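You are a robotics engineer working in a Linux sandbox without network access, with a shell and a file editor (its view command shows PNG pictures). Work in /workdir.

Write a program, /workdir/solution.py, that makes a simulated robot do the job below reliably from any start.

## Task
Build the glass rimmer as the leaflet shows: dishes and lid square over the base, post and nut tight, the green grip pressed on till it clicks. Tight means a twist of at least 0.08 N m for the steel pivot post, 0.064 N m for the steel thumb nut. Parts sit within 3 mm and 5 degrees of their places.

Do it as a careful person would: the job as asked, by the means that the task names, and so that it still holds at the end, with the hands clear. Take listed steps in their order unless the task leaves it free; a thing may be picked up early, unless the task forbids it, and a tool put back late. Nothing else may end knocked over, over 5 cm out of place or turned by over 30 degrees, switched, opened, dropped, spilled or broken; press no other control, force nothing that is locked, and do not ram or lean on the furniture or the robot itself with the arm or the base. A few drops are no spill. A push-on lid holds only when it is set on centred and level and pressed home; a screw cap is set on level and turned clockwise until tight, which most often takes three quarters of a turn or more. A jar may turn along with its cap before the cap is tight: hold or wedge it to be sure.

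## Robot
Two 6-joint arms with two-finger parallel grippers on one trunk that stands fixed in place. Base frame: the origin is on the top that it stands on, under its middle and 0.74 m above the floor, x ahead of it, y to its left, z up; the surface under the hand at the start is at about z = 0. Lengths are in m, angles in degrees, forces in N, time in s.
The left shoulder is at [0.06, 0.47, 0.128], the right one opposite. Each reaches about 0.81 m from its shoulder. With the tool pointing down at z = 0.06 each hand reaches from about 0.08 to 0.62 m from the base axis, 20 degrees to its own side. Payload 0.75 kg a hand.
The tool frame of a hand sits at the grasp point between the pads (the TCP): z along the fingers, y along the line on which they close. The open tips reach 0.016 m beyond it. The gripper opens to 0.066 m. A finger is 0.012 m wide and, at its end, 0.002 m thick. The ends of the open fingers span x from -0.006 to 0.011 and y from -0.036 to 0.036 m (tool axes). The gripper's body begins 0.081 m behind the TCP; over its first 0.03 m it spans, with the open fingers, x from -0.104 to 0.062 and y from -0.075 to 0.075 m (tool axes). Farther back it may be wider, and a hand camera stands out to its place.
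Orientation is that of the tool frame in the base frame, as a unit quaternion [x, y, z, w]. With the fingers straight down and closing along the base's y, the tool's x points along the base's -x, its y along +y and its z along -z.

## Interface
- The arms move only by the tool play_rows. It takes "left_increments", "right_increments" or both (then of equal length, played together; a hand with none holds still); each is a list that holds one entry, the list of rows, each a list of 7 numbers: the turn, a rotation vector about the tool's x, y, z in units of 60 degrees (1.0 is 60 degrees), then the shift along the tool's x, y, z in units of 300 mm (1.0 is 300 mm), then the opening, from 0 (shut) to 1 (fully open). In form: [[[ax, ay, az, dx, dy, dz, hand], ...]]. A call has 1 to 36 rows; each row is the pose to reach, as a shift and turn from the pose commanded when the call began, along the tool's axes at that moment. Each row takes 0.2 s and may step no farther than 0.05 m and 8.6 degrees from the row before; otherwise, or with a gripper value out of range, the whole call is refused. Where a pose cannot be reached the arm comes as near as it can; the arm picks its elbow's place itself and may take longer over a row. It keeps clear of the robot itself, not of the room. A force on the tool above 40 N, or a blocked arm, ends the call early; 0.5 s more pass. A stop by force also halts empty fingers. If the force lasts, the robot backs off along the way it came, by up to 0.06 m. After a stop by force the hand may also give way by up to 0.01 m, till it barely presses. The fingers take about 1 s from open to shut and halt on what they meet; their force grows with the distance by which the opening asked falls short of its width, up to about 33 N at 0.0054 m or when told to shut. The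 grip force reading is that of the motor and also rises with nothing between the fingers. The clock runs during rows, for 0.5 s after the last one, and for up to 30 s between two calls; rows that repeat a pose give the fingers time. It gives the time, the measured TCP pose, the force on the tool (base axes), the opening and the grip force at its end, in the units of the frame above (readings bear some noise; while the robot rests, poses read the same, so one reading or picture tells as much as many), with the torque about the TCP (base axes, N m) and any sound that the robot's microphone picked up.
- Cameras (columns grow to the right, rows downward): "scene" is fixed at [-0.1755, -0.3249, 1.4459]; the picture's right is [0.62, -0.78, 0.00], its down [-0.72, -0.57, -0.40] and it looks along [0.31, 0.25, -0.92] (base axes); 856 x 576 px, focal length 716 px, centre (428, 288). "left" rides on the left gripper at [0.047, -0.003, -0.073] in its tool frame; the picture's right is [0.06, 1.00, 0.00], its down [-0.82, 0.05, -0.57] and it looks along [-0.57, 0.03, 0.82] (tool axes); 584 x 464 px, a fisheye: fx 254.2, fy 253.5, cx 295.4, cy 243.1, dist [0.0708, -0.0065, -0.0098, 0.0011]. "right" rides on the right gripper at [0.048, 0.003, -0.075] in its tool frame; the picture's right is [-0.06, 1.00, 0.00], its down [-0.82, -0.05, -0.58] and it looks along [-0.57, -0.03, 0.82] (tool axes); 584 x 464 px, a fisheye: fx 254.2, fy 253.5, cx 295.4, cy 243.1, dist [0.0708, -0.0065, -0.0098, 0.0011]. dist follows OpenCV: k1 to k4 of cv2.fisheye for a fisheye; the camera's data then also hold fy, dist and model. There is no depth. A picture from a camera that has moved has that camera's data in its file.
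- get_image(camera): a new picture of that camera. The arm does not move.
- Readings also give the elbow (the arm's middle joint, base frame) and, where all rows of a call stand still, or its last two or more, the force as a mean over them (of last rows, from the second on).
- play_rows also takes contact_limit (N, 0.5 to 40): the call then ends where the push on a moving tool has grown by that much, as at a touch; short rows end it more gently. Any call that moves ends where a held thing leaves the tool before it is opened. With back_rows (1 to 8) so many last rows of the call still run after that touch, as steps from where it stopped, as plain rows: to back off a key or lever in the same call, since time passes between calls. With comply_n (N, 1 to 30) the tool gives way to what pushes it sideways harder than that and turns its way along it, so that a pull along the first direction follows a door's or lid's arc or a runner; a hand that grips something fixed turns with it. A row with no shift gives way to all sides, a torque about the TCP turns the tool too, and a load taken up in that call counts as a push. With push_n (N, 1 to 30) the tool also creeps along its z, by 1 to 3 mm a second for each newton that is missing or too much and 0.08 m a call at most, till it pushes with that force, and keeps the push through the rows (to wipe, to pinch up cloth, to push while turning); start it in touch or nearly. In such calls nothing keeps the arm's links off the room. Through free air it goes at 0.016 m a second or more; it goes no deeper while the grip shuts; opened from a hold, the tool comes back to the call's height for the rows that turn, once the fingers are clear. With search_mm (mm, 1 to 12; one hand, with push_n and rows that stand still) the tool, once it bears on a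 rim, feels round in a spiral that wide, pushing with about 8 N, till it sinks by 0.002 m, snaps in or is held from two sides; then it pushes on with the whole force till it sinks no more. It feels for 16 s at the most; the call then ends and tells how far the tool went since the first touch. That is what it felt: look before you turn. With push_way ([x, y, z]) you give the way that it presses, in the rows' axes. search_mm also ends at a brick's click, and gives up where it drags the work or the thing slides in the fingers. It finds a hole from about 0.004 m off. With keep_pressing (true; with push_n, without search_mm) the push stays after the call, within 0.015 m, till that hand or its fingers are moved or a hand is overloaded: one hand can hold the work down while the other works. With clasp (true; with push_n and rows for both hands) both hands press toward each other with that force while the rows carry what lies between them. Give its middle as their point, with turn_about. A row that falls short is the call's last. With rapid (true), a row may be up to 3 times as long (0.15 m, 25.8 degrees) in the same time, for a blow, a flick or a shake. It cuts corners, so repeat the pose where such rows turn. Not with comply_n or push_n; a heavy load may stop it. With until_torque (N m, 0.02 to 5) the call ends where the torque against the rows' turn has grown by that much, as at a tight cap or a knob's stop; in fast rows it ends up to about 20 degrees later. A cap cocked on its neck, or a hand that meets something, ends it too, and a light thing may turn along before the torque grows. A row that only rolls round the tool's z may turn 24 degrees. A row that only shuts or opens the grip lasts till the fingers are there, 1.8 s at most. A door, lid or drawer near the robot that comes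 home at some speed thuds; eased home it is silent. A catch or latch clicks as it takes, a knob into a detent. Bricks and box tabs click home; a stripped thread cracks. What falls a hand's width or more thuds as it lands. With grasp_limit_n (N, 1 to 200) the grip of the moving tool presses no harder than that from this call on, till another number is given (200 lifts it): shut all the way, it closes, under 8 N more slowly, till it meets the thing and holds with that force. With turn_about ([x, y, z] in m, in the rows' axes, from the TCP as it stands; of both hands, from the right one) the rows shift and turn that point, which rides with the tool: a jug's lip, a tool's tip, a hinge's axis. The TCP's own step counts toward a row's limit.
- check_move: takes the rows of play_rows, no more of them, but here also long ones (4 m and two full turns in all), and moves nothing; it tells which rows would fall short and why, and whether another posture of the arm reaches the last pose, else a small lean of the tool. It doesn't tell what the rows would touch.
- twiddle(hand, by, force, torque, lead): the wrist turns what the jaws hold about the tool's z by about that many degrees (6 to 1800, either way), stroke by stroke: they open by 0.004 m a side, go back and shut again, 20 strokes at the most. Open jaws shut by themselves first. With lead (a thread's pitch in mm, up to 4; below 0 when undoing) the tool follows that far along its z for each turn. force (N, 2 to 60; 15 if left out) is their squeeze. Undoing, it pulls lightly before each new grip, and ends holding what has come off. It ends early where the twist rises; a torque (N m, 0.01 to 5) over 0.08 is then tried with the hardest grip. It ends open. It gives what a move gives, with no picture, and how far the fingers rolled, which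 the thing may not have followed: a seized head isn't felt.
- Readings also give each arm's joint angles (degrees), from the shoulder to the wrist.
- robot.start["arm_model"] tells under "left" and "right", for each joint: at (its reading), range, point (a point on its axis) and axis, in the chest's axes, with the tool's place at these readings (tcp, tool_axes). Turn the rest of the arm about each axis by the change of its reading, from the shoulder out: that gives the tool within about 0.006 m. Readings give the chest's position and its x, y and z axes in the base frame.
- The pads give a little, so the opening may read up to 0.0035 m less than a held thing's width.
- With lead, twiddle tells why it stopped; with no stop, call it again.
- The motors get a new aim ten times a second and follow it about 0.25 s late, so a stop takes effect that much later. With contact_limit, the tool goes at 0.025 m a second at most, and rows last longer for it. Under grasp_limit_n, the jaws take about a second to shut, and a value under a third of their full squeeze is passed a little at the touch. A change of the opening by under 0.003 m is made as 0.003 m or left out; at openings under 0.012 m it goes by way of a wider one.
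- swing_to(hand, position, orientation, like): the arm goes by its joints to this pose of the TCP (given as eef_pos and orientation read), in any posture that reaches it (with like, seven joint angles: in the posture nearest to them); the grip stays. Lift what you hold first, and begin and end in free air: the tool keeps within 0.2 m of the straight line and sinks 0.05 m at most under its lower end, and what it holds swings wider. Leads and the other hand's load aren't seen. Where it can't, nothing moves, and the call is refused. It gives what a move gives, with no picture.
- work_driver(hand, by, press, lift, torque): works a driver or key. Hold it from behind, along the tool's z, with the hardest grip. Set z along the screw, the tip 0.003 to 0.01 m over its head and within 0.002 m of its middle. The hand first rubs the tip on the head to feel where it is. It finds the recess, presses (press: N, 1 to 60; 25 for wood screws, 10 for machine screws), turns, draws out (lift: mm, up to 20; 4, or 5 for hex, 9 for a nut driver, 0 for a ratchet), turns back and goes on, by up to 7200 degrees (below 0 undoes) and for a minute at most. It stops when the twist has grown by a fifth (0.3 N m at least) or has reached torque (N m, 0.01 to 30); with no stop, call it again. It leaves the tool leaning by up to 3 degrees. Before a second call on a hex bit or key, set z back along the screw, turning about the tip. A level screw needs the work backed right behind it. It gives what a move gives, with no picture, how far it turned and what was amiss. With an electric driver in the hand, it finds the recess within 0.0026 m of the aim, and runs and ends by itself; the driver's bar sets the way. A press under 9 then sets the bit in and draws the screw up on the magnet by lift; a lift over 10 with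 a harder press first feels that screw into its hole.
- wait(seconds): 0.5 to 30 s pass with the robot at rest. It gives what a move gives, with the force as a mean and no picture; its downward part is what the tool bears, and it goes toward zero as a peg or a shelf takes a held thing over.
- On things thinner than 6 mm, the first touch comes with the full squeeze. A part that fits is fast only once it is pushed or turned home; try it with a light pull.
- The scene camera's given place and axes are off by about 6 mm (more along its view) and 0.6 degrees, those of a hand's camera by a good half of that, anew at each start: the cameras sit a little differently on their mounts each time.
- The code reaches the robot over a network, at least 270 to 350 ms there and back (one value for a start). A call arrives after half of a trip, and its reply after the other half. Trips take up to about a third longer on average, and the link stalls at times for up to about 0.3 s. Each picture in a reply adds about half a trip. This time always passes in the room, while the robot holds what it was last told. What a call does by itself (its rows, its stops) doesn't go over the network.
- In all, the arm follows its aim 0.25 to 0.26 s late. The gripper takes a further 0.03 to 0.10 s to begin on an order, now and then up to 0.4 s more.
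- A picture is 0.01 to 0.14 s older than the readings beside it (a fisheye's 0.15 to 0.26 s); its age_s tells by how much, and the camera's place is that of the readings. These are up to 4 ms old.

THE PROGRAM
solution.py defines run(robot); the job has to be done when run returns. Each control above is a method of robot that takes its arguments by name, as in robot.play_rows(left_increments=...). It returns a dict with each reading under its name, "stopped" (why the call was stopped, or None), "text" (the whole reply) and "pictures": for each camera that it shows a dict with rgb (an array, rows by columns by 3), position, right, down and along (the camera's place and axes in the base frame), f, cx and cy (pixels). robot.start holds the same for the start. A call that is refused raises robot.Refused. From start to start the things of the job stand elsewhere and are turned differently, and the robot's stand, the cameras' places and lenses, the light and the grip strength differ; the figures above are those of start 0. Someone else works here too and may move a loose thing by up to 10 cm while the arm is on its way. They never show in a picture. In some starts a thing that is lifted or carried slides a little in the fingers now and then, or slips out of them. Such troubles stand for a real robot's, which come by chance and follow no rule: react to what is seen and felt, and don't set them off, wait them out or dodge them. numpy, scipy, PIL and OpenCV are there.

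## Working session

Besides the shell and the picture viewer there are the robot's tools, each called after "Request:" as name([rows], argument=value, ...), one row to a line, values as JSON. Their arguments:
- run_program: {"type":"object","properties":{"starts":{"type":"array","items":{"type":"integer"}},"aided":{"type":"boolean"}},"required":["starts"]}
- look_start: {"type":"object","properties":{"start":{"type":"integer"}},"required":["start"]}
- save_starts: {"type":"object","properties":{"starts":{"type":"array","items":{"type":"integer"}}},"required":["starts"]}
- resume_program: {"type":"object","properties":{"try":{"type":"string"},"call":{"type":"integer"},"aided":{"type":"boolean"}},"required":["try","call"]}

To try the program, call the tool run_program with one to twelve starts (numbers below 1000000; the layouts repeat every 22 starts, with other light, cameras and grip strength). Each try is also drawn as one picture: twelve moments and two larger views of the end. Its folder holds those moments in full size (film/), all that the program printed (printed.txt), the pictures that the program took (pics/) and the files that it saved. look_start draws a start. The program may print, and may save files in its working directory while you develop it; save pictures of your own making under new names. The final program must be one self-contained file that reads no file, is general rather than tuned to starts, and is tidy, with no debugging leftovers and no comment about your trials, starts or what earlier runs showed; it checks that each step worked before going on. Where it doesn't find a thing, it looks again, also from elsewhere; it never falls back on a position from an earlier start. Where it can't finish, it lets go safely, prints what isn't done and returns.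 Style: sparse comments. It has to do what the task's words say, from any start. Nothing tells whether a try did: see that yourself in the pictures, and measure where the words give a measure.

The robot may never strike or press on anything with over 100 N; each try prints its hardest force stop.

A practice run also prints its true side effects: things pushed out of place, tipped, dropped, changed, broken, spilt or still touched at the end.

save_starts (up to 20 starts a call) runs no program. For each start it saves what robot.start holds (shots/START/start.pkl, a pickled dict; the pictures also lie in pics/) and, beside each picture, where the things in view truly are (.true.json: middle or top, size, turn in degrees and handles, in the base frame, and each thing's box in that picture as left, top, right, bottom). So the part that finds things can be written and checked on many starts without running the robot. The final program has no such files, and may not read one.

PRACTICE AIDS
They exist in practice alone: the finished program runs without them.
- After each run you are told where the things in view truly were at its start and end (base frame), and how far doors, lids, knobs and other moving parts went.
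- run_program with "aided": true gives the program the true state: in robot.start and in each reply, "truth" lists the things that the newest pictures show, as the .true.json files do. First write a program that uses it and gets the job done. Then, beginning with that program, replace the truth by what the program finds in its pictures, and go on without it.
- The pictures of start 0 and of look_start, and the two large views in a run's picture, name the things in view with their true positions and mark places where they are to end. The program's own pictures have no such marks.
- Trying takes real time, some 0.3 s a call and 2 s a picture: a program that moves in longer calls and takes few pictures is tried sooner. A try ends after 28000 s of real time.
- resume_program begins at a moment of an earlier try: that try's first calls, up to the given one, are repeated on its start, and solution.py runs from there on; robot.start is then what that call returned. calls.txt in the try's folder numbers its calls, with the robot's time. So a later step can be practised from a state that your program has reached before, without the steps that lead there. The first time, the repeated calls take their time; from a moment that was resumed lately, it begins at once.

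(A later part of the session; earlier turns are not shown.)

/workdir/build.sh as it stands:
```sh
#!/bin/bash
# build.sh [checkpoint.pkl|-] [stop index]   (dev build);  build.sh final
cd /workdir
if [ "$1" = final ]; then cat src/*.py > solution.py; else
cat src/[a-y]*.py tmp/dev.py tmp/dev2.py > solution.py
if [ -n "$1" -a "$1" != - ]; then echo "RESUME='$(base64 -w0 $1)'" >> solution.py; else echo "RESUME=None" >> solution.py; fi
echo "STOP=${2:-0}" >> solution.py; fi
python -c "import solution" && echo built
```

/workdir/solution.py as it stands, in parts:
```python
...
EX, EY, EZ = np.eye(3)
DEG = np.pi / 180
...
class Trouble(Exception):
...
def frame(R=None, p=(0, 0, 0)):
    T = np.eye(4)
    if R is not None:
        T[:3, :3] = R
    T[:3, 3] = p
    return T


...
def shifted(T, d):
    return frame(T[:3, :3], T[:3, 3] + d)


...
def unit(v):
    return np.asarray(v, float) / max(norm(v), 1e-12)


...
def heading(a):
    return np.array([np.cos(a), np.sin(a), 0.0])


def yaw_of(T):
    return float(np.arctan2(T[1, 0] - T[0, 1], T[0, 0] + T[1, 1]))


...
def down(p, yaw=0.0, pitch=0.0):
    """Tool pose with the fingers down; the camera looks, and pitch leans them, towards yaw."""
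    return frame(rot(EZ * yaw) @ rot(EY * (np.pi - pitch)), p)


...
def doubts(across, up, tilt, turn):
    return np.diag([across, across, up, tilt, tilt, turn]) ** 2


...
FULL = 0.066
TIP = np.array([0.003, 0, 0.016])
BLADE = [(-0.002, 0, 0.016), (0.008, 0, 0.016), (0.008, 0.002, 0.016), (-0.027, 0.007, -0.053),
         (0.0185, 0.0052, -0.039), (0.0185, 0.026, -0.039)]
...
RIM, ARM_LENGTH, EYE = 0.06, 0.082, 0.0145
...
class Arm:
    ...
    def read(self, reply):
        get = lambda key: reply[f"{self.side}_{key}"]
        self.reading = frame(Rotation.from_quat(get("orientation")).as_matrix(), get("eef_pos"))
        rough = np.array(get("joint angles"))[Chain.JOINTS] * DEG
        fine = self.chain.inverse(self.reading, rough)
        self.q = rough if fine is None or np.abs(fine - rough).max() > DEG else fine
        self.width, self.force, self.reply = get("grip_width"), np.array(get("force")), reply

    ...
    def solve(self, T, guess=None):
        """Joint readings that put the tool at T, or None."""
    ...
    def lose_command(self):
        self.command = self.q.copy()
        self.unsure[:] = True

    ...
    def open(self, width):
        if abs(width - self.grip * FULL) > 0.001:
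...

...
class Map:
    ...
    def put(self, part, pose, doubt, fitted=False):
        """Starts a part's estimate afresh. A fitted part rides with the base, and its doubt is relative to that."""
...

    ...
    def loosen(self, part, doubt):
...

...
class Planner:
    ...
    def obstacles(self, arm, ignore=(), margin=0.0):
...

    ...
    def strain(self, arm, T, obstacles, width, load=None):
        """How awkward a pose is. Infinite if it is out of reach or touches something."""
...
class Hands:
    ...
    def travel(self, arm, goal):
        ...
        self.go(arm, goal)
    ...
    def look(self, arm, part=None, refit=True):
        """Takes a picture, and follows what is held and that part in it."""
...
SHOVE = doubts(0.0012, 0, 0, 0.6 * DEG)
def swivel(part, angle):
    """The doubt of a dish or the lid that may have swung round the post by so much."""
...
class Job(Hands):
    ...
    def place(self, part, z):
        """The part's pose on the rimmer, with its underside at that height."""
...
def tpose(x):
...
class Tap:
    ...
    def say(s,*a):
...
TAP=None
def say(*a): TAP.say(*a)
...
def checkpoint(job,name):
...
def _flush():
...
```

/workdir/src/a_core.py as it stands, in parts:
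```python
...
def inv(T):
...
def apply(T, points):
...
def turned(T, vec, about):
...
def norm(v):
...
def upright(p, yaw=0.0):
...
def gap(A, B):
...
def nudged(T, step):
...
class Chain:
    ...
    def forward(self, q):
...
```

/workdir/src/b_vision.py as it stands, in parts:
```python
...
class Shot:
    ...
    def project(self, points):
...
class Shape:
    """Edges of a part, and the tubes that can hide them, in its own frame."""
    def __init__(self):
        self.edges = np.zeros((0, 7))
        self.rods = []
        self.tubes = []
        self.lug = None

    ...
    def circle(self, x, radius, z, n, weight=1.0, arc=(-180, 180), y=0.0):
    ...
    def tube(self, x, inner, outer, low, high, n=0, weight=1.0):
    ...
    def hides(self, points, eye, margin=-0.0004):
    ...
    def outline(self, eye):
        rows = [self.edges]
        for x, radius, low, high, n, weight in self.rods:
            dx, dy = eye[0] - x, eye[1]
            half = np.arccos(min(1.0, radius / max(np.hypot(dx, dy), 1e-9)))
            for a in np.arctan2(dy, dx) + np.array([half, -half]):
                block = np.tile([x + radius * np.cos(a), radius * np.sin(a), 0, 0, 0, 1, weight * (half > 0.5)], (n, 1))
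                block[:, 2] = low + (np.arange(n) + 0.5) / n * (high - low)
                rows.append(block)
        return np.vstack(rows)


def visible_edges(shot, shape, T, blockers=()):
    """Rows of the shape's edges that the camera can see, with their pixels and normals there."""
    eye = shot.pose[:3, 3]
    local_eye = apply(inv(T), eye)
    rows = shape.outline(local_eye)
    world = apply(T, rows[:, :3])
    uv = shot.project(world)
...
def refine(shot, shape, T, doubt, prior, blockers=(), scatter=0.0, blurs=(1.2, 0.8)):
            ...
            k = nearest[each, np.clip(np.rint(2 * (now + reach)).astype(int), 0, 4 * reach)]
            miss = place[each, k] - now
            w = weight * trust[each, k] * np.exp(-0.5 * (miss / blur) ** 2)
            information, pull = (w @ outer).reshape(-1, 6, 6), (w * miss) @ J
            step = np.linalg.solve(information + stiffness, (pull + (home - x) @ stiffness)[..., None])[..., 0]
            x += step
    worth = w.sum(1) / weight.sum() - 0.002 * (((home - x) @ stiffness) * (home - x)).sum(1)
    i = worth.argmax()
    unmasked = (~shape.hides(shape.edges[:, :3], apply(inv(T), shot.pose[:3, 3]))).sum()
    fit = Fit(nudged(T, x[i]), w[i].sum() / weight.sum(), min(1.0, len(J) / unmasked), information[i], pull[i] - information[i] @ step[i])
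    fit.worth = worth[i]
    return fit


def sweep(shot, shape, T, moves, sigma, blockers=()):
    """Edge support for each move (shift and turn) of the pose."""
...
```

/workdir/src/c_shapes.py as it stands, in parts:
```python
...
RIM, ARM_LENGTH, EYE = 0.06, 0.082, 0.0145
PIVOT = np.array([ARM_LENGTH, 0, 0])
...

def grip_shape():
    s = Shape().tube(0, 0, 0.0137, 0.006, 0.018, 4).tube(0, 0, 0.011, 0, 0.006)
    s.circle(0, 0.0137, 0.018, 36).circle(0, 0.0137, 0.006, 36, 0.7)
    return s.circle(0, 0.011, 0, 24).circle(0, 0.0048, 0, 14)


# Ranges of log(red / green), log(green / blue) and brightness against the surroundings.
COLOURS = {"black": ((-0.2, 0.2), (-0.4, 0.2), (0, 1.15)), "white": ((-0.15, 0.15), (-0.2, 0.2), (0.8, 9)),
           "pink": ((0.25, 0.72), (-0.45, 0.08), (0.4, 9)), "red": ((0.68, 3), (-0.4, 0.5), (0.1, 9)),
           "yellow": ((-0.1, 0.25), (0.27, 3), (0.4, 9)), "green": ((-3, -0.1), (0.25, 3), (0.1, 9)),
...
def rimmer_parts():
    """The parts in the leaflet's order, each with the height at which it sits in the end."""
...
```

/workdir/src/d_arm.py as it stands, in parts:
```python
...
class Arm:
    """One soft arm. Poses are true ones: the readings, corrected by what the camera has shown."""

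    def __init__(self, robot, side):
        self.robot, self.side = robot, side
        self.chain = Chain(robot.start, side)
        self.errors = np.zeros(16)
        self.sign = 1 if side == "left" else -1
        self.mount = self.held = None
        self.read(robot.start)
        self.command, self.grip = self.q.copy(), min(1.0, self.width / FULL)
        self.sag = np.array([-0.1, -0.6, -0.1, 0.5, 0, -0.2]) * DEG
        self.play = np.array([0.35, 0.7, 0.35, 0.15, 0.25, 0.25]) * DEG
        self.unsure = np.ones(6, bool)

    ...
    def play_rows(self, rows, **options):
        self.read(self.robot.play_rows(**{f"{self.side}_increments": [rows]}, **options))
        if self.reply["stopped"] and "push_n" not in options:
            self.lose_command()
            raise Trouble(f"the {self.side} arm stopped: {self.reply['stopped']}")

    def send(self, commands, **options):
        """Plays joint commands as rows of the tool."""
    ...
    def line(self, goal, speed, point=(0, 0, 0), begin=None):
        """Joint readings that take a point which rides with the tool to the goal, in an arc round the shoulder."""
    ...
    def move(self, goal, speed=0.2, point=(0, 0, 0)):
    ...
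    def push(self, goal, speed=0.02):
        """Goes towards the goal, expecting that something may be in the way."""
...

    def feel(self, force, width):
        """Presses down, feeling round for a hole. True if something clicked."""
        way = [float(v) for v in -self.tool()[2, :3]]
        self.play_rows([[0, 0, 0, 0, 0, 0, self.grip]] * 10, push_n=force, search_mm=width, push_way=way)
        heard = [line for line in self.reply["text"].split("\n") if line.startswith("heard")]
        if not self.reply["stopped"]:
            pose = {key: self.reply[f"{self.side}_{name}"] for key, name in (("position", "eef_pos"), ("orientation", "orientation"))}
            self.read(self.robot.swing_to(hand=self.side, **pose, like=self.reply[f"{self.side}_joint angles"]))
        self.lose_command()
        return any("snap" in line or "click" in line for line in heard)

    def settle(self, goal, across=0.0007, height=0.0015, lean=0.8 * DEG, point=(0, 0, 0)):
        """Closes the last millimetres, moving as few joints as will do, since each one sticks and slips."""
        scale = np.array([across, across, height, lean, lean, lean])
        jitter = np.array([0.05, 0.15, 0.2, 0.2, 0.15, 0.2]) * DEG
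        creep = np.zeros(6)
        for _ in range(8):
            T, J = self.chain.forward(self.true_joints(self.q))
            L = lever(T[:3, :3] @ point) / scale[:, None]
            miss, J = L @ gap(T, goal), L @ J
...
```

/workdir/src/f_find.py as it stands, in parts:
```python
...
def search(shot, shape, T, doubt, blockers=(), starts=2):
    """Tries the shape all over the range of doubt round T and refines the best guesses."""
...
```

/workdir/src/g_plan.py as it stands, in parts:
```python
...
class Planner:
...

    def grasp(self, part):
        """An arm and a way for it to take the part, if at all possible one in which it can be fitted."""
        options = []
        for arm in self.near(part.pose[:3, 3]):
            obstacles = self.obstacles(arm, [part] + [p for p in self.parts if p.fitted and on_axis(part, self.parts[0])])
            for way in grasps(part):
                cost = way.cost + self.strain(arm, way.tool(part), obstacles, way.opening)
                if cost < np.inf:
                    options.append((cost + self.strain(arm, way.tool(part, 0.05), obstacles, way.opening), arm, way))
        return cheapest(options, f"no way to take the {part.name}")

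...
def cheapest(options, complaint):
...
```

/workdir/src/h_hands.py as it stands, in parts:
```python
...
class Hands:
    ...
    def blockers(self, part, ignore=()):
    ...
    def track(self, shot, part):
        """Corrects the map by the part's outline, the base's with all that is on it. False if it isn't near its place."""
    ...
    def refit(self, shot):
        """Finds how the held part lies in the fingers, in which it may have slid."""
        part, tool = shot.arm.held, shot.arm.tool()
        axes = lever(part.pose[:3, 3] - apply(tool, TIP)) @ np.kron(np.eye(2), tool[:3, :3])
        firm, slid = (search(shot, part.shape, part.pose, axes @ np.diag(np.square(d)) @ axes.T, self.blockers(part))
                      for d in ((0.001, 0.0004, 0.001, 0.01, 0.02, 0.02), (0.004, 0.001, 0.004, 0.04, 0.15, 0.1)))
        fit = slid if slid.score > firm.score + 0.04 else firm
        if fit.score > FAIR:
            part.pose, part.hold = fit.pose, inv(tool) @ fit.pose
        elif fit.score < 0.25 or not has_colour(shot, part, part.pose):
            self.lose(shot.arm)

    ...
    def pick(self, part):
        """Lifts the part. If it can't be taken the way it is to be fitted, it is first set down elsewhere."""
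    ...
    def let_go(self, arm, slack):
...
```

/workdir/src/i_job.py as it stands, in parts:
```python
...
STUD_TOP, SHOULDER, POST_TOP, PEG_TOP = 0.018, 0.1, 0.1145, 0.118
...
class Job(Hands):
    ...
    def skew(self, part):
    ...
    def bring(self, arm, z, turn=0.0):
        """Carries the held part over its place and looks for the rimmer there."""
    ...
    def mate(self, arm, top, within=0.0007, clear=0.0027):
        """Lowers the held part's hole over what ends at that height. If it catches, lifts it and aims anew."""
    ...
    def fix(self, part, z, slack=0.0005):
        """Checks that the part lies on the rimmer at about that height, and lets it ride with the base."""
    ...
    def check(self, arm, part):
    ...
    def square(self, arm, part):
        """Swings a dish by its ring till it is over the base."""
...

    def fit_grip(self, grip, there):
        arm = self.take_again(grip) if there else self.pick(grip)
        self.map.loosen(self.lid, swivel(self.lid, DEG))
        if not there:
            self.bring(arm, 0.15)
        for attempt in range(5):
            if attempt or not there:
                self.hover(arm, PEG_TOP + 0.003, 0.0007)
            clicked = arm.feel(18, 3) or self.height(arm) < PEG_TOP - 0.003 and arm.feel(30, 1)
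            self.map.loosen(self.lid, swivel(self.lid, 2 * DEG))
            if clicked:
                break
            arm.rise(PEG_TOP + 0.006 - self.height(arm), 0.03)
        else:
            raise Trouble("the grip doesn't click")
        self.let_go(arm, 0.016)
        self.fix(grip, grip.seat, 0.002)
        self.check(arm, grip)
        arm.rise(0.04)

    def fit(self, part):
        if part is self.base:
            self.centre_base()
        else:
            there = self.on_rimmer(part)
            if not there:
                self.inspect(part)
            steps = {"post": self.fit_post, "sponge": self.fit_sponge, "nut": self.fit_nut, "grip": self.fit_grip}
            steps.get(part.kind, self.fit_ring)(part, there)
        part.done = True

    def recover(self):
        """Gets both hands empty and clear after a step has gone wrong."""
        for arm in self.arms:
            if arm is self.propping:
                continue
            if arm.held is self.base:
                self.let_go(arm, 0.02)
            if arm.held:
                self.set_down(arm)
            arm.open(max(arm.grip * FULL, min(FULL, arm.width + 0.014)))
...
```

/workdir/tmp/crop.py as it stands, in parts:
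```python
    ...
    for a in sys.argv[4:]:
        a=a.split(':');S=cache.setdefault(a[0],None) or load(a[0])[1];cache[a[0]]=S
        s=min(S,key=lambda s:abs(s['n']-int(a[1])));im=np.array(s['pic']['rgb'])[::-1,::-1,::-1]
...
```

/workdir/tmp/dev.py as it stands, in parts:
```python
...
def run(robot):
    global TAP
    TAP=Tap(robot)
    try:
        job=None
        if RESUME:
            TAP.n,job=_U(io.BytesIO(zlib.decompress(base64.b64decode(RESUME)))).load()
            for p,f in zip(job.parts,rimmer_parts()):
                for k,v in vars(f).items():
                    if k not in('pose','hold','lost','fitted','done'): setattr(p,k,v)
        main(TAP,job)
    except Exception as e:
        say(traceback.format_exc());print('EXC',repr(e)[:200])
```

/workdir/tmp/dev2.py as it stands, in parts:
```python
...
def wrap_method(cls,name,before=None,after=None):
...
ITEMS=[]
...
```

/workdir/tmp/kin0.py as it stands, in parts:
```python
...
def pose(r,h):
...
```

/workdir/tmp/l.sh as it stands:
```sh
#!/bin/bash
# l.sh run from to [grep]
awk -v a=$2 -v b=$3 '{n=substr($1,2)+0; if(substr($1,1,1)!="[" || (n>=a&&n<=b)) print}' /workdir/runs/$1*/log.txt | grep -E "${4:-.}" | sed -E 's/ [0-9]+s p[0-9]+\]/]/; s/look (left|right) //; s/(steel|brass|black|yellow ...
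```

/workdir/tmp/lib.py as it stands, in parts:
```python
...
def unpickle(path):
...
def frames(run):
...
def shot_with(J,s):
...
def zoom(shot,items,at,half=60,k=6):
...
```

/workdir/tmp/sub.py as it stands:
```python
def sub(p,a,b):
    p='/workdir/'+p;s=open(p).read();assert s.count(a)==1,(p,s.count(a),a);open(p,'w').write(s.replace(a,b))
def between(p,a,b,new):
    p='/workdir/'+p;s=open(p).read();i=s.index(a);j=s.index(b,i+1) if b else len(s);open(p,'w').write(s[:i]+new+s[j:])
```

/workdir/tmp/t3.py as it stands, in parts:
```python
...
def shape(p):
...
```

```bash
cd /workdir
cat > tmp/x6.py <<'E'
def main(robot,J):
    for arm in J.arms:
        arm.read(robot.start);pose={key: arm.reply[f"{arm.side}_{name}"] for key, name in (("position", "eef_pos"), ("orientation", "orientation"))}
        arm.read(robot.swing_to(hand=arm.side, **pose, like=arm.reply[f"{arm.side}_joint angles"]));arm.lose_command();arm.grip=arm.width/FULL
    TAP.n=909
    g=J.parts[11];J.map.put(g,J.place(g,g.seat),doubts(.004,.001,.01,.01),True);g.done=True
    checkpoint(J,'end')
    for arm in J.arms:
        arm.open(FULL)
        for turn,lean,z,d in ((0,20,.04,.11),(30,20,.04,.11),(60,20,.04,.11),(90,30,.10,.07)):
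            yaw=yaw_of(J.base.pose)+turn*DEG*arm.sign
            T=down(J.base.pose[:3,3]-heading(yaw)*d+EZ*z,yaw,lean*DEG)
            c=J.plan.strain(arm,T,J.plan.obstacles(arm,margin=.005),FULL);q=arm.solve(T);say(arm.side,turn,c,q is not None and q/DEG)
            if c<np.inf:
                J.travel(arm,T);J.map.loosen(J.base,SHOVE)
                for p in J.parts:
                    if p.eyed and p.fitted: J.map.loosen(p,swivel(p,2*DEG))
                J.look(arm,J.base)
    _flush()
E
./build.sh runs/029_start12/ck_grip_802.pkl && cat tmp/x6.py >> solution.py
```

```text
built
```

Request:
resume_program(try="runs/029_start12", call=907, aided=true)

```text
start 12: the program ran to its end; ended at 1802 s after 32 calls; force stops 0; side effects: none; picture: runs/030_start12/film.png
truly, at the start (base frame, m): black rimmer base middle [0.247, 0.029, 0.013], turned 126.0 degrees; yellow sponge ring middle [0.448, -0.456, 0.018], turned 44.0 degrees; white salt dish middle [0.202, -0.287, 0.021], turned -45.0 degrees; brass spacer middle [0.395, 0.262, 0.015], turned -159.0 degrees; pink sugar dish middle [0.426, 0.385, 0.02], turned -90.0 degrees; brass spacer middle [0.485, 0.243, 0.015], turned 159.0 degrees; red spice dish middle [0.275, 0.357, 0.02], turned 101.0 degrees; brass spacer middle [0.33, 0.188, 0.015], turned 11.0 degrees; black rimmer lid middle [0.435, -0.225, 0.022], turned 165.0 degrees; steel pivot post middle [0.315, -0.447, 0.062], turned -179.0 degrees; steel thumb nut middle [0.397, 0.212, 0.018], turned 0.0 degrees; green lid grip middle [0.203, -0.444, 0.019], turned 152.0 degrees; left rimmer board middle [0.348, 0.328, 0.005], turned -90.0 degrees; right rimmer board middle [0.353, -0.351, 0.011], turned -89.0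 degrees; rimmer leaflet middle [0.616, 0.383, 0.133], turned -90.0 degrees
truly, at the end (base frame, m): black rimmer base middle [0.242, 0.0, 0.013], turned 171.0 degrees; white salt dish middle [0.243, 0.0, 0.037], turned 172.0 degrees; brass spacer middle [0.18, 0.009, 0.042], turned 102.0 degrees; pink sugar dish middle [0.243, 0.002, 0.059], turned 172.0 degrees; brass spacer middle [0.18, 0.009, 0.064], turned -54.0 degrees; red spice dish middle [0.243, -0.002, 0.081], turned 170.0 degrees; brass spacer middle [0.18, 0.009, 0.086], turned 166.0 degrees; black rimmer lid middle [0.243, 0.006, 0.105], turned 176.0 degrees; steel pivot post middle [0.18, 0.01, 0.061], turned -150.0 degrees; steel thumb nut middle [0.18, 0.01, 0.109], turned 158.0 degrees; green lid grip middle [0.261, 0.005, 0.118], turned 136.0 degrees; left rimmer board middle [0.347, 0.329, 0.005], turned -90.0 degrees; right rimmer board middle [0.351, -0.351, 0.011], turned -89.0 degrees; rimmer leaflet middle [0.616, 0.383, 0.133], turned -90.0 degrees
```

```bash
cd /workdir && W=200 tmp/l.sh 030 0 2000; python tmp/m.py 030 3 0.5 200,0,1000,600
```

```text
[803] > swing_to {'hand': 'left', 'position': [0.3244, 0.2969, 0.2091], 'orientation': [0.014, 1.0, 0.015, 0.022], 'like': [35.0, -8.8, 0.0, 103.6, -2.8, 84.1, 33.7]} 
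[804] > swing_to {'hand': 'right', 'position': [0.3256, -0.296, 0.214], 'orientation': [0.028, 0.999, -0.012, 0.031], 'like': [35.3, -9.1, 0.0, 103.0, -3.3, 84.1, 38.8]} 
[909] == checkpoint end
[910] left 0 inf False
[910] left 30 2.0356405123445453 [49.3 45.9 57.4 15.5 83.1 -112.6]
[913] see base 0.55 s0.93 65 0 0 0 0 0 0 62 0 62 37 0 d [-2.3 -0.5 0 ] err [2.6 -0.3 0.1] yaw 1.7 skews 0.4 0.9 -1.7 -0.5
[913] left 60 1.8623650826990512 [48.6 27.3 90.8 19.4 59.9 -91 ]
[917] see base 0.50 s0.99 46 0 0 0 0 60 0 63 0 69 47 0 d [-1.3 -1.8 -0 ] err [1.3 -2.1 0.1] yaw 3.1 skews 0.4 1.4 -1.0 2.5
[917] left 90 4.093150281277578 [56.2 10.3 107.6 25.5 41.5 -59.4]
[921] see base 0.45/0.45 s0.63 60 0 0 59 0 0 0 53 0 67 0 41 d [0.4 -0.5 -0 ] err [1.7 -2.6 0.1] yaw 1.6 skews -0.2 1.8 3.0 4.9
[922] right 0 2.2947710045724072 [51.7 56.6 36 13.1 96.8 -115.9]
[927] see base 0.58 s0.89 62 0 0 68 0 55 0 67 0 58 0 0 d [-0.6 0.5 0 ] err [1 -2.1 0.1] yaw 1.6 skews 0.6 1.1 -1.4 6.2
[927] right 30 1.926737219483841 [48.5 34.7 77.5 17.3 70.2 -97.3]
[931] see base 0.59 s0.93 63 0 0 0 0 0 0 71 0 74 0 56 d [-1.5 0.9 -0 ] err [-0.5 -1.1 0.1] yaw 1.3 skews 0.6 1.1 -0.9 6.0
[931] right 60 1.76250359932645 [50.8 19.2 104.1 19.7 48.9 -71.5]
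[935] see base 0.53 s0.97 57 0 0 65 0 0 0 72 0 72 0 64 d [-0.4 1.1 0 ] err [-0.9 -0.1 0.1] yaw 0.6 skews 0.2 1.1 -2.1 4.7
[935] right 90 4.141362235605451 [62 5.6 113.9 16 32.7 -29.1]
[939] see base 0.47 s0.60 50 0 0 64 0 0 0 76 0 65 0 24 d [1.1 0.5 0 ] err [0.2 0.5 0.1] yaw 1.1 skews -0.2 1.1 -1.3 5.4
```

View /workdir/tmp/a.png

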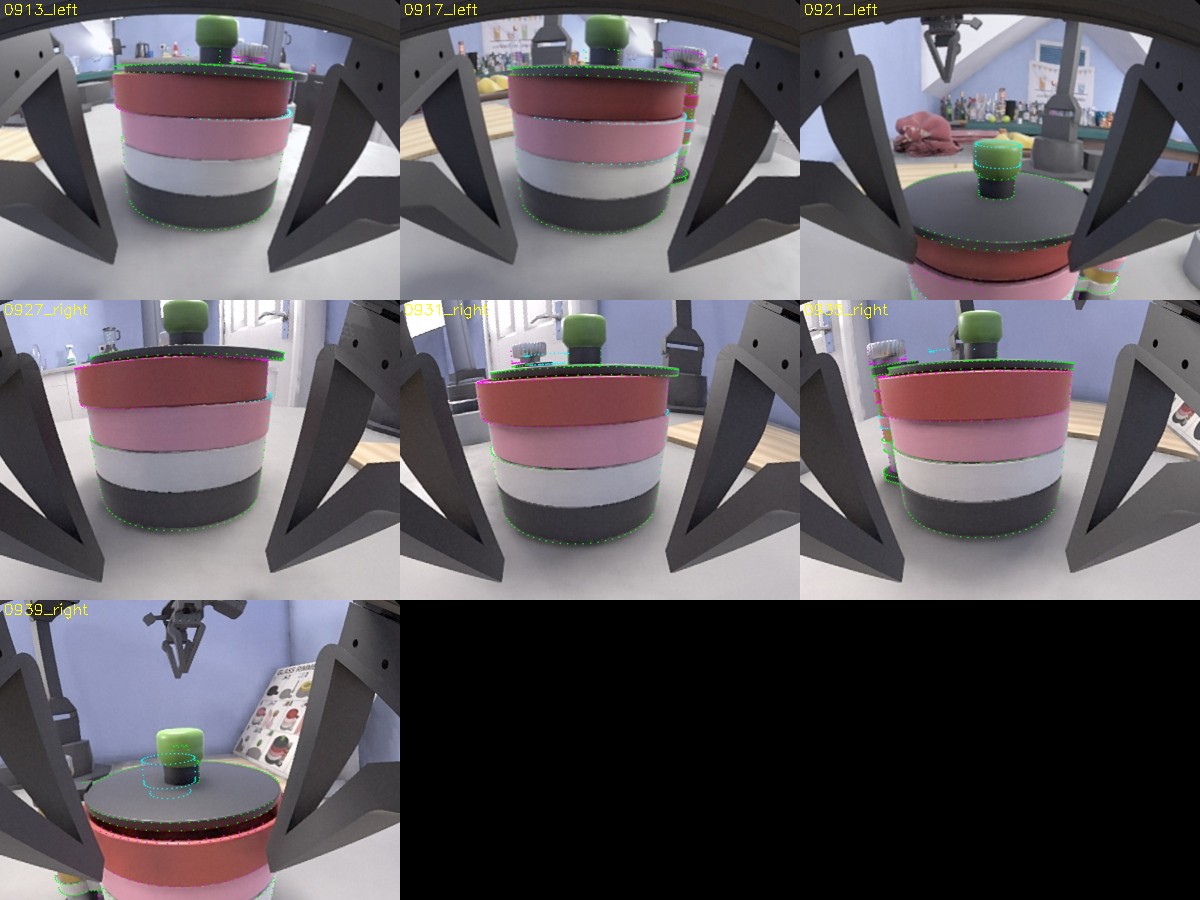

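```bash
cd /workdir && cat > tmp/t5.py <<'E'
exec(open('/workdir/tmp/lib.py').read())
J=unpickle('runs/030_start12/ck_end_909.pkl');st,F=frames('030');print(list(F));ims=[]
for n in (921,931,939):
    shot=shot_with(J,F[n]);ims.append(zoom(shot,[],shot.project(np.array([.261,.005,.116])),30,7))
cv2.imwrite('tmp/a.png',np.hstack(ims))
E
python tmp/t5.py
```

```text
[913, 917, 921, 927, 931, 935, 939]
```

View /workdir/tmp/a.png

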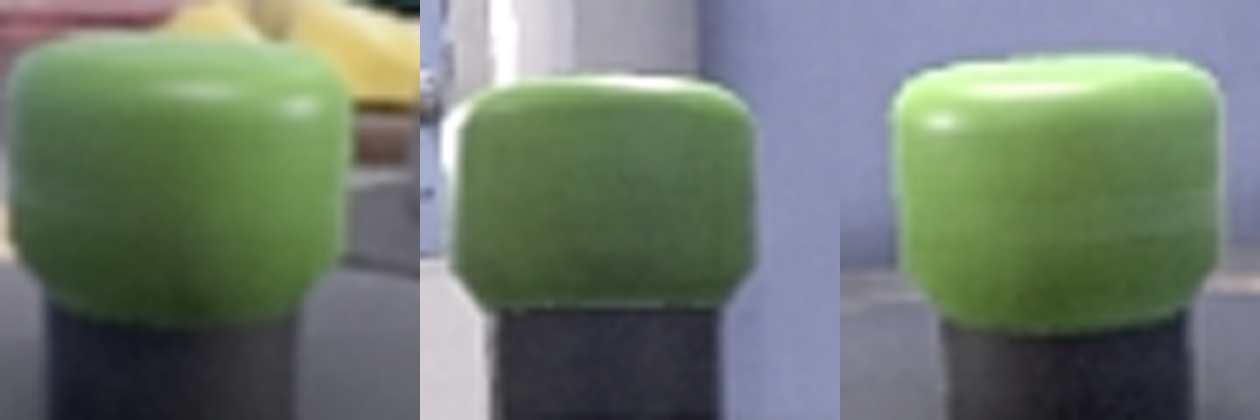

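```bash
cd /workdir && python - <<'E'
exec(open('tmp/sub.py').read())
sub('src/b_vision.py','''        self.rods = []
''','''        self.rods = []
        self.fillet = None
''')
sub('src/b_vision.py','''                rows.append(block)
        return np.vstack(rows)''','''                rows.append(block)
        if self.fillet:
            middle, radius = self.fillet
            block = middle.edges.copy()
            out, view = block[:, :3] * (1, 1, 0) / norm(block[0, :2]), eye - block[:, :3]
            rise = np.maximum(np.arctan(-(view * out).sum(1) / view[:, 2]), 0)[:, None]
            block[:, :3] += radius * (np.cos(rise) * out + np.sin(rise) * EZ)
            block[rise[:, 0] == 0, 6] *= 0.3
            rows.append(block)
        return np.vstack(rows)''')
sub('src/b_vision.py','''    unmasked = (~shape.hides(shape.edges[:, :3], apply(inv(T), shot.pose[:3, 3]))).sum()
''','''    unmasked = (~shape.hides(rows[:, :3], apply(inv(T), shot.pose[:3, 3])) & (rows[:, 6] > 0)).sum()
''')
between('src/c_shapes.py','def grip_shape','\n\n# Ranges','''def grip_shape():
    s = Shape().tube(0, 0, 0.014, 0.0034, 0.016, 4).tube(0, 0, 0.011, 0, 0.0195)
    s.fillet = Shape().circle(0, 0.01, 0.016, 40), 0.004
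    s.circle(0, 0.014, 0.0034, 36, 0.8).circle(0, 0.0125, 0.02, 12, 0)
    return s.circle(0, 0.011, 0, 24).circle(0, 0.0048, 0, 14)
''')
E
cat > tmp/t4.py <<'E'
exec(open('/workdir/tmp/lib.py').read())
J=unpickle('runs/029_start12/ck_grip_802.pkl');st,F=frames('029');F2=frames('030')[1];ims=[];S=grip_shape()
for s in [F[n] for n in (807,810,812,814,816,818,822,831,874,904)]+[F2[921],F2[939]]:
    shot=shot_with(J,s);x=[t for t in s['truth'] if 'grip' in t['name']][0]
    T=upright(np.array(x['centre'])-EZ*.01)
    f=search(shot,S,T,doubts(.005,.003,.3*DEG,DEG));g=search(shot,S,f.pose,doubts(.004,.004,.15,DEG));at=shot.project(apply(f.pose,[0,0,.01]))
    print(s['n'],x['tilt'],round(f.score,2),(f.pose-T)[:3,3]*1e3,'free',round(g.score,2),(apply(g.pose,EZ*.01)-x['centre'])*1e3,g.pose[:2,2]/DEG,round(g.seen,2))
    ims.append(zoom(shot,[(S,f.pose)],at,50,3))
cv2.imwrite('tmp/a.png',np.vstack([np.hstack(ims[i:i+4]) for i in (0,4,8)]))
E
python tmp/t4.py
```

```text
807 0 0.72 [-5.7 -2.4 -1.1] free 0.71 [-5.7 -2.4 -1.2] [-0.3 -0. ] 1.0
810 0 0.71 [-5.7 -2.5 -0.6] free 0.71 [-5.7 -2.5 -0.4] [-1.1  0.7] 1.0
812 0 0.67 [-5.6 -2.2 -0.6] free 0.74 [-5.1 -1.9 -1.1] [-5.3 -2. ] 1.0
814 0 0.65 [-5.4 -2.  -0.3] free 0.69 [-4.5 -1.5 -2.2] [-7.  -0.4] 1.0
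816 0 0.72 [-5.8 -1.4 -0.6] free 0.74 [-5.9 -1.5 -0.4] [-1.   0.2] 0.63
818 0 0.68 [-3.8 -0.7 -4.4] free 0.78 [-4.9 -0.8 -1.9] [-6.8 -2.2] 0.75
822 7 0.7 [ 2.3 -2.5  1.7] free 0.71 [ 2.3 -2.5  1.8] [0.3 1.2] 0.67
831 8 0.73 [ 2.9 -2.   1.7] free 0.75 [ 2.9 -1.9  1.8] [-0.   0.6] 0.66
874 3 0.73 [ 3.4 -2.3  0.2] free 0.75 [ 3.5 -2.3 -0.1] [0.7 0.1] 0.75
904 0 0.8 [ 3.7 -2.5 -0.5] free 0.82 [ 3.7 -2.5 -0.6] [ 0.6 -0.3] 1.0
921 0 0.37 [ 2.2 -8.7  5.4] free 0.44 [ 2.3 -7.6  5.6] [-1.6 -3.3] 1.0
939 0 0.56 [ 0.7 -2.1  0.1] free 0.57 [ 0.9 -0.4 -0.2] [ 0.2 -2.5] 1.0
```

View /workdir/tmp/a.png

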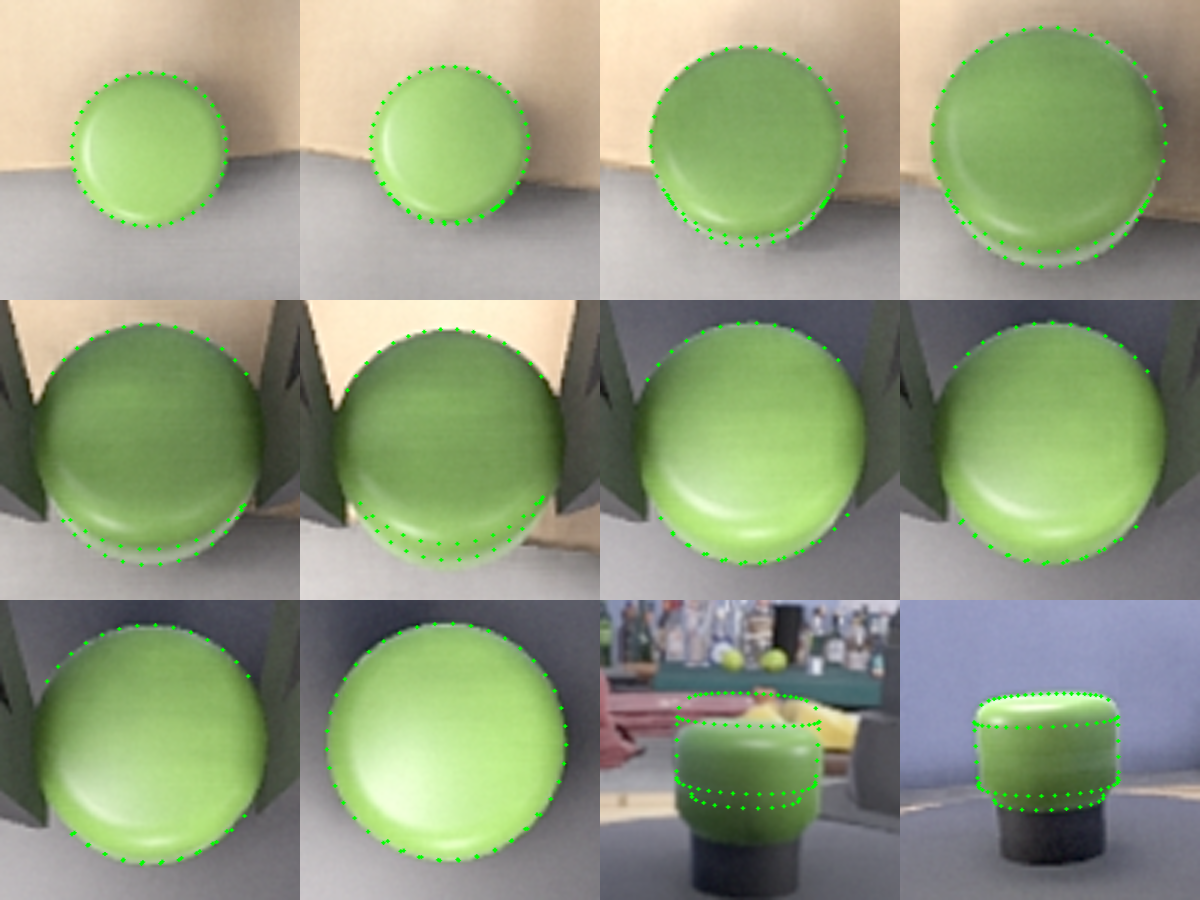

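```bash
cd /workdir && cat > tmp/t6.py <<'E'
exec(open('/workdir/tmp/lib.py').read())
import re
np.set_printoptions(precision=2)
for run in ('026','029'):
  st,F=frames(run);P={}
  for l in open(glob.glob(f'runs/{run}*')[0]+'/poses.txt') if os.path.exists(glob.glob(f'runs/{run}*')[0]+'/poses.txt') else []:
    P[int(l.split()[0])]=(l.split()[1],np.array(eval(re.search(r'lead (\[.*?\])',l).group(1)))*DEG)
  J=unpickle('runs/029_start12/ck_grip_802.pkl')
  for arm in J.arms:
    X=[];Y=[]
    for n,s in F.items():
        if n-1 in P and P[n-1][0]==arm.side[0] and (run!='029' or n<830):
            arm.read(s['last']);T,Jc=arm.chain.forward(arm.q);w=np.r_[arm.force,s['last'][arm.side+'_wrist_torque']]
            X.append(P[n-1][1]);Y.append(-Jc.T@w)
    if not X: continue
    X,Y=np.array(X),np.array(Y);print(run,arm.side,len(X))
    for j in range(6):
        k,b=np.polyfit(X[:,j],Y[:,j],1);print('  ',j,round(k,1),round(b,2),round(np.corrcoef(X[:,j],Y[:,j])[0,1],2))
E
python tmp/t6.py
```

```text
029 left 87
   0 51.9 -0.01 0.73
   1 48.5 0.29 0.42
   2 175.2 0.56 0.66
   3 -0.6 -0.03 -0.04
   4 12.6 0.31 0.04
   5 4.7 -0.01 0.42
029 right 18
   0 41.8 0.05 0.51
   1 59.9 0.72 0.45
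   2 155.7 0.8 0.75
   3 6.6 0.02 0.23
   4 -20.3 0.18 -0.08
   5 3.5 -0.02 0.14
```

```bash
cd /workdir
cat > tmp/t7.py <<'E'
exec(open('/workdir/tmp/lib.py').read())
st,F=frames('030');ims=[]
for n in (913,917,927,931,935):
    J=unpickle('runs/030_start12/ck_end_909.pkl')
    for p,f in zip(J.parts,rimmer_parts()): p.shape=f.shape
    shot=shot_with(J,F[n]);J.map.loosen(J.base,4*SHOVE);ok=J.track(shot,J.base);out=[];items=[]
    for p in J.parts:
        if p.eyed:
            S=p.shape if p is J.lid else Shape().tube(0,0,RIM,.002,p.height-.002,14)
            T=J.place(p,p.seat)
            moves=np.array([gap(T,turned(T,EZ*a,apply(T,PIVOT))) for a in np.arange(-60,61)*.2*DEG])
            sup=sweep(shot,S,T,moves,1);i=sup.argmax();out.append((moves[i,5]/DEG,sup[i],np.delete(sup,range(max(0,i-5),min(121,i+6))).max()));items.append((S,nudged(T,moves[i])))
    out=np.array(out);print(n,ok,out[1:,0]-out[0,0],'base',out[0,0].round(1),(out[:,1]*100).astype(int),(out[:,2]*100).astype(int))
    ims.append(zoom(shot,items,shot.project(J.base.pose[:3,3]+EZ*.05),130,2)[80:440])
cv2.imwrite('tmp/a.png',np.vstack([np.hstack(ims[:2]),np.hstack(ims[3:5])]))
E
python tmp/t7.py
```

```text
913 True [ 0.   1.  -1.6  4.4] base 0.4 [62 56 57 54 38] [41 40 45 52 38]
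917 True [ 0.6  1.2  6.  -9.2] base 0.2 [51 58 60 49 41] [43 44 45 47 41]
927 True [ 0.   1.  -1.8  4.4] base 0.2 [62 59 71 82 31] [37 29 29 44 31]
931 True [ 1.2  2.2 -0.2 -5.6] base -0.2 [61 41 43 63 50] [52 32 41 47 49]
935 True [-1.  -0.4 -2.8 -3.2] base 1.4 [50 61 60 62 51] [47 40 52 51 50]
```

View /workdir/tmp/a.png

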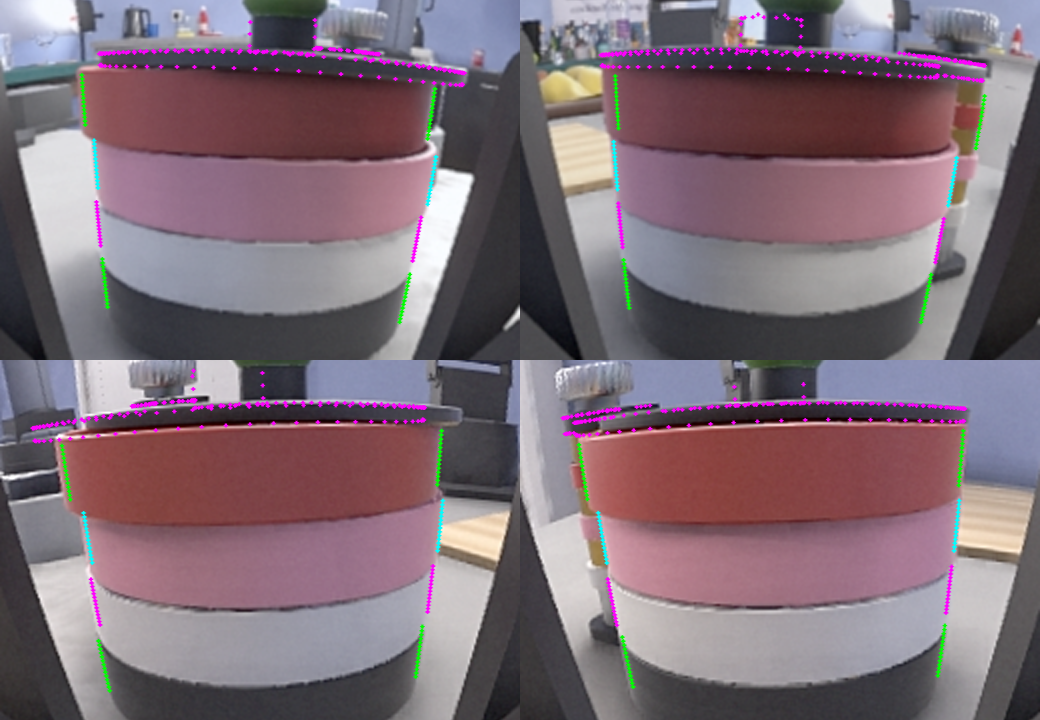

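```bash
cd /workdir && python - <<'E'
exec(open('tmp/sub.py').read())
# arm
sub('src/d_arm.py','''    """One soft arm. Poses are true ones: the readings, corrected by what the camera has shown."""
''','''    """One soft arm. Poses are true ones: the readings, corrected by what the camera has shown."""

    STIFFNESS = np.array([45, 260, 230, 10, 37, 10])
''')
sub('src/d_arm.py','''        self.mount = self.held = None
''','''        self.mount = self.held = None
        self.clicked = False
''')
sub('src/d_arm.py','''        if self.reply["stopped"] and "push_n" not in options:
''','''        heard = [line for line in self.reply["text"].split("\\n") if line.startswith("heard")]
        self.clicked |= any("snap" in line or "click" in line for line in heard)
        if self.reply["stopped"]:
''')
between('src/d_arm.py','    def feel(','    def settle','''    def press(self):
        """Bears straight down, harder and harder till something clicks, leading each joint by what its load needs."""
        rest = self.command
        for force in (7, 13, 18, 22, 25, 28, 31):
            if self.clicked or norm(self.force) > 35:
                break
            lead = force * self.chain.forward(self.q)[1][2] / self.STIFFNESS
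            self.send(np.linspace(self.command, rest - lead, 4)[1:])
        self.send(np.linspace(self.command, rest, 5)[1:])

''')
sub('src/h_hands.py','''        firm, slid = (search(shot, part.shape, part.pose, axes @ np.diag(np.square(d)) @ axes.T, self.blockers(part))
                      for d in ((0.001, 0.0004, 0.001, 0.01, 0.02, 0.02), (0.004, 0.001, 0.004, 0.04, 0.15, 0.1)))
''','''        shows = np.repeat([1, 0.1 if part.shape.fillet else 1], 3)
        firm, slid = (search(shot, part.shape, part.pose, axes @ np.diag(np.square(shows * d)) @ axes.T, self.blockers(part))
                      for d in ((0.001, 0.0004, 0.001, 0.01, 0.02, 0.02), (0.004, 0.001, 0.004, 0.04, 0.15, 0.1)))
''')
between('src/i_job.py','    def fit_grip','    def fit(self','''    def fit_grip(self, grip, there):
        """Sets the grip on its peg and presses it home with the shut fingertips."""
        arm = self.arms[1]
        if not there:
            arm = self.pick(grip)
            self.map.loosen(self.lid, swivel(self.lid, DEG))
            self.bring(arm, 0.15)
            arm.clicked = False
            self.mate(arm, PEG_TOP)
            self.let_go(arm, 0.016)
            arm.rise(0.035)
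        self.fix(grip, grip.pose[2, 3], 0.002)
        above = lambda z: down(self.place(grip, grip.seat + grip.height + z)[:3, 3], yaw_of(self.base.pose) + np.pi) @ frame(None, -TIP)
        self.travel(arm, above(0.03))
        self.check(arm, grip)
        if not arm.clicked:
            arm.open(0)
            arm.move(above(0.014), 0.05)
            arm.settle(above(0.014), 0.0015, 0.003)
            arm.push(above(-0.002))
            arm.press()
            arm.rise(0.04)
        if not arm.clicked:
            raise Trouble("the grip doesn't click")
        self.fix(grip, grip.seat, 0.001)

    def measure_skews(self):
        """Looks along the lug at the stack's two sides, to see how far each layer has swung."""
        arm, T = self.plan.side_view(self.base)
        arm.open(FULL)
        self.travel(arm, T)
        self.map.loosen(self.base, SHOVE)
        shot = self.look(arm, self.base)
        layers, angles = [p for p in self.parts if p.eyed], np.arange(-75, 76) * 0.2 * DEG
        ray, support = unit((self.base.pose - shot.pose)[:3, 3] * (1, 1, 0)), []
        for part in layers:
            sides = part.shape if part is self.lid else Shape().tube(0, 0, RIM, 0.002, part.height - 0.002, 14)
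            T = self.place(part, part.seat)
            moves = np.array([gap(T, turned(T, EZ * a, apply(T, PIVOT))) for a in angles])
            support.append([sweep(shot, sides, shifted(T, ray * d), moves, 1) for d in np.arange(-6, 7) * 0.001])
        support = np.array(support)
        best = angles[support[:, support.max(2).sum(0).argmax()].argmax(1)]
        for part, angle in zip(layers[1:], best[1:] - best[0]):
            part.pose = turned(part.pose, EZ * (angle - self.skew(part)), apply(part.pose, PIVOT))
            self.fix(part, part.seat)
        self.parts[-1].pose = self.place(self.parts[-1], self.parts[-1].seat)
        return layers[1:]

    def nudge(self, part, beyond):
        """Pushes a layer, and those above that stick out too, back with the straight edge of the shut fingers."""
        inward = yaw_of(self.base.pose) + np.sign(self.skew(part)) * np.pi / 2
        clear = 0.012 + ARM_LENGTH * max(abs(self.skew(p)) for p in self.parts if p.eyed)

        def beside(distance):
            at = self.base.pose[:3, 3] - heading(inward) * (RIM + distance) + EZ * (part.seat + min(0.008, part.height - 0.009))
            return down(at, inward, 20 * DEG) @ frame(None, -np.array(BLADE[0]))

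        arm, = cheapest([(self.plan.strain(a, beside(clear + 0.01), self.plan.obstacles(a), 0), a) for a in self.arms],
                        f"no way to nudge the {part.name}")
        arm.open(FULL)
        self.travel(arm, beside(clear + 0.02))
        self.look(arm, self.base)
        arm.open(0)
        arm.move(beside(clear), 0.04)
        arm.move(beside(0.001 - beyond), 0.01)
        arm.settle(beside(-beyond), 0.0007, 0.003, 0.5 * DEG, BLADE[0])
        arm.move(beside(clear + 0.02), 0.05)
        self.map.loosen(self.base, SHOVE)

    def square_up(self):
        last, beyond = None, 0.0
        for _ in range(10):
            askew = [p for p in self.measure_skews() if abs(self.skew(p)) > 1.1 * DEG]
            if not askew:
                return
            part, side = askew[0], np.sign(self.skew(askew[0]))
            beyond = min(beyond + 0.001, 0.003) if last == (part, side) else 0.0
            last = part, side
            self.nudge(part, beyond)
        raise Trouble(f"the {part.name} won't lie square")

''')
sub('src/g_plan.py','''    def grasp(self, part):
''','''    def side_view(self, base):
        """An arm and a pose from which its camera sees the whole stack, with the post behind it."""
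        options = []
        for arm, turn, lean in product(self.arms, np.arange(-3, 4) * 10 * DEG, (10 * DEG, 18 * DEG)):
            yaw = yaw_of(base.pose) + turn
            T = down(base.pose[:3, 3] - heading(yaw) * 0.115 + EZ * 0.06, yaw, lean)
            options.append((self.strain(arm, T, self.obstacles(arm), FULL) + 4 * turn ** 2, arm, T))
        return cheapest(options, "no view of the rimmer's side")

    def grasp(self, part):
''')
E
cat >> tmp/dev2.py <<'E'
def tskews():
    t={x['name']:x for x in TAP.truth or []};B=t.get('black rimmer base')
    return B and [round(-apply(inv(tpose(B)),tpose(t[k])[:3,3])[1]/.082/DEG,1) for k in ('white salt dish','pink sugar dish','red spice dish','black rimmer lid') if k in t]
def _quiet(s,*a):
    global say
    old=say;say=lambda *a:a[0]=='FIX' or old(*a);return old
def _skews(c,r,s):
    global say
    say=c;ITEMS[1:]=[(p.shape,p.pose,()) for p in s.parts if p.eyed];say('SKEWS',[round(s.skew(p)/DEG,1) for p in r],'true',np.array(tskews()))
wrap_method(Job,'measure_skews',_quiet,_skews)
wrap_method(Job,'nudge',lambda s,p,b:say('NUDGE',p.name,b))
E
cat > tmp/x6.py <<'E'
def main(robot,J):
    J.square_up();_flush()
E
./build.sh runs/030_start12/ck_end_909.pkl && cat tmp/x6.py >> solution.py; head -c 1500 runs/030_start12/calls.txt | head -3; tail -34 runs/030_start12/calls.txt | head -4 | cut -c1-150
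```

```text
built
1 2.5 s play_rows
2 4.2 s play_rows
3 6.9 s play_rows
906 1725.0 s play_rows
907 1726.5 s play_rows
908 1727.5 s swing_to
909 1728.7 s swing_to
```

Request:
resume_program(try="runs/030_start12", call=909, aided=true)

```text
start 12: the program ran to its end; ended at 1731 s after 1 calls; force stops 0; side effects: none; picture: runs/031_start12/film.png
truly, at the start (base frame, m): black rimmer base middle [0.247, 0.029, 0.013], turned 126.0 degrees; yellow sponge ring middle [0.448, -0.456, 0.018], turned 44.0 degrees; white salt dish middle [0.202, -0.287, 0.021], turned -45.0 degrees; brass spacer middle [0.395, 0.262, 0.015], turned -159.0 degrees; pink sugar dish middle [0.426, 0.385, 0.02], turned -90.0 degrees; brass spacer middle [0.485, 0.243, 0.015], turned 159.0 degrees; red spice dish middle [0.275, 0.357, 0.02], turned 101.0 degrees; brass spacer middle [0.33, 0.188, 0.015], turned 11.0 degrees; black rimmer lid middle [0.435, -0.225, 0.022], turned 165.0 degrees; steel pivot post middle [0.315, -0.447, 0.062], turned -179.0 degrees; steel thumb nut middle [0.397, 0.212, 0.018], turned 0.0 degrees; green lid grip middle [0.203, -0.444, 0.019], turned 152.0 degrees; left rimmer board middle [0.348, 0.328, 0.005], turned -90.0 degrees; right rimmer board middle [0.353, -0.351, 0.011], turned -89.0 degrees; rimmer leaflet middle [0.616, 0.383, 0.133], turned -90.0 degrees
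truly, at the end (base frame, m): black rimmer base middle [0.242, 0.0, 0.013], turned 171.0 degrees; white salt dish middle [0.243, 0.0, 0.037], turned 172.0 degrees; brass spacer middle [0.18, 0.009, 0.042], turned 102.0 degrees; pink sugar dish middle [0.243, 0.002, 0.059], turned 172.0 degrees; brass spacer middle [0.18, 0.009, 0.064], turned -54.0 degrees; red spice dish middle [0.243, -0.002, 0.081], turned 170.0 degrees; brass spacer middle [0.18, 0.009, 0.086], turned 166.0 degrees; black rimmer lid middle [0.243, 0.006, 0.105], turned 176.0 degrees; steel pivot post middle [0.18, 0.01, 0.061], turned -150.0 degrees; steel thumb nut middle [0.18, 0.01, 0.109], turned 158.0 degrees; green lid grip middle [0.261, 0.005, 0.118], turned 136.0 degrees; left rimmer board middle [0.347, 0.329, 0.005], turned -90.0 degrees; right rimmer board middle [0.351, -0.351, 0.011], turned -89.0 degrees; rimmer leaflet middle [0.616, 0.383, 0.133], turned -90.0 degrees
EXC AttributeError("'Arm' object has no attribute 'clicked'")
```

```bash
cd /workdir && python - <<'E'
exec(open('tmp/sub.py').read())
s=open('tmp/dev.py').read()
if 'setdefault' not in s:
    sub('tmp/dev.py',"        main(TAP,job)\n","            for a in job.arms: vars(a).setdefault('clicked',False)\n        main(TAP,job)\n")
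E
grep -n "def square_up\|def nudge\|def measure_skews\|def press\|def side_view" src/*.py; ./build.sh runs/030_start12/ck_end_909.pkl && cat tmp/x6.py >> solution.py
```

```text
src/a_core.py:101:def nudged(T, step):
src/d_arm.py:154:    def press(self):
src/g_plan.py:111:    def side_view(self, base):
src/i_job.py:318:    def measure_skews(self):
src/i_job.py:340:    def nudge(self, part, beyond):
src/i_job.py:361:    def square_up(self):
built
```

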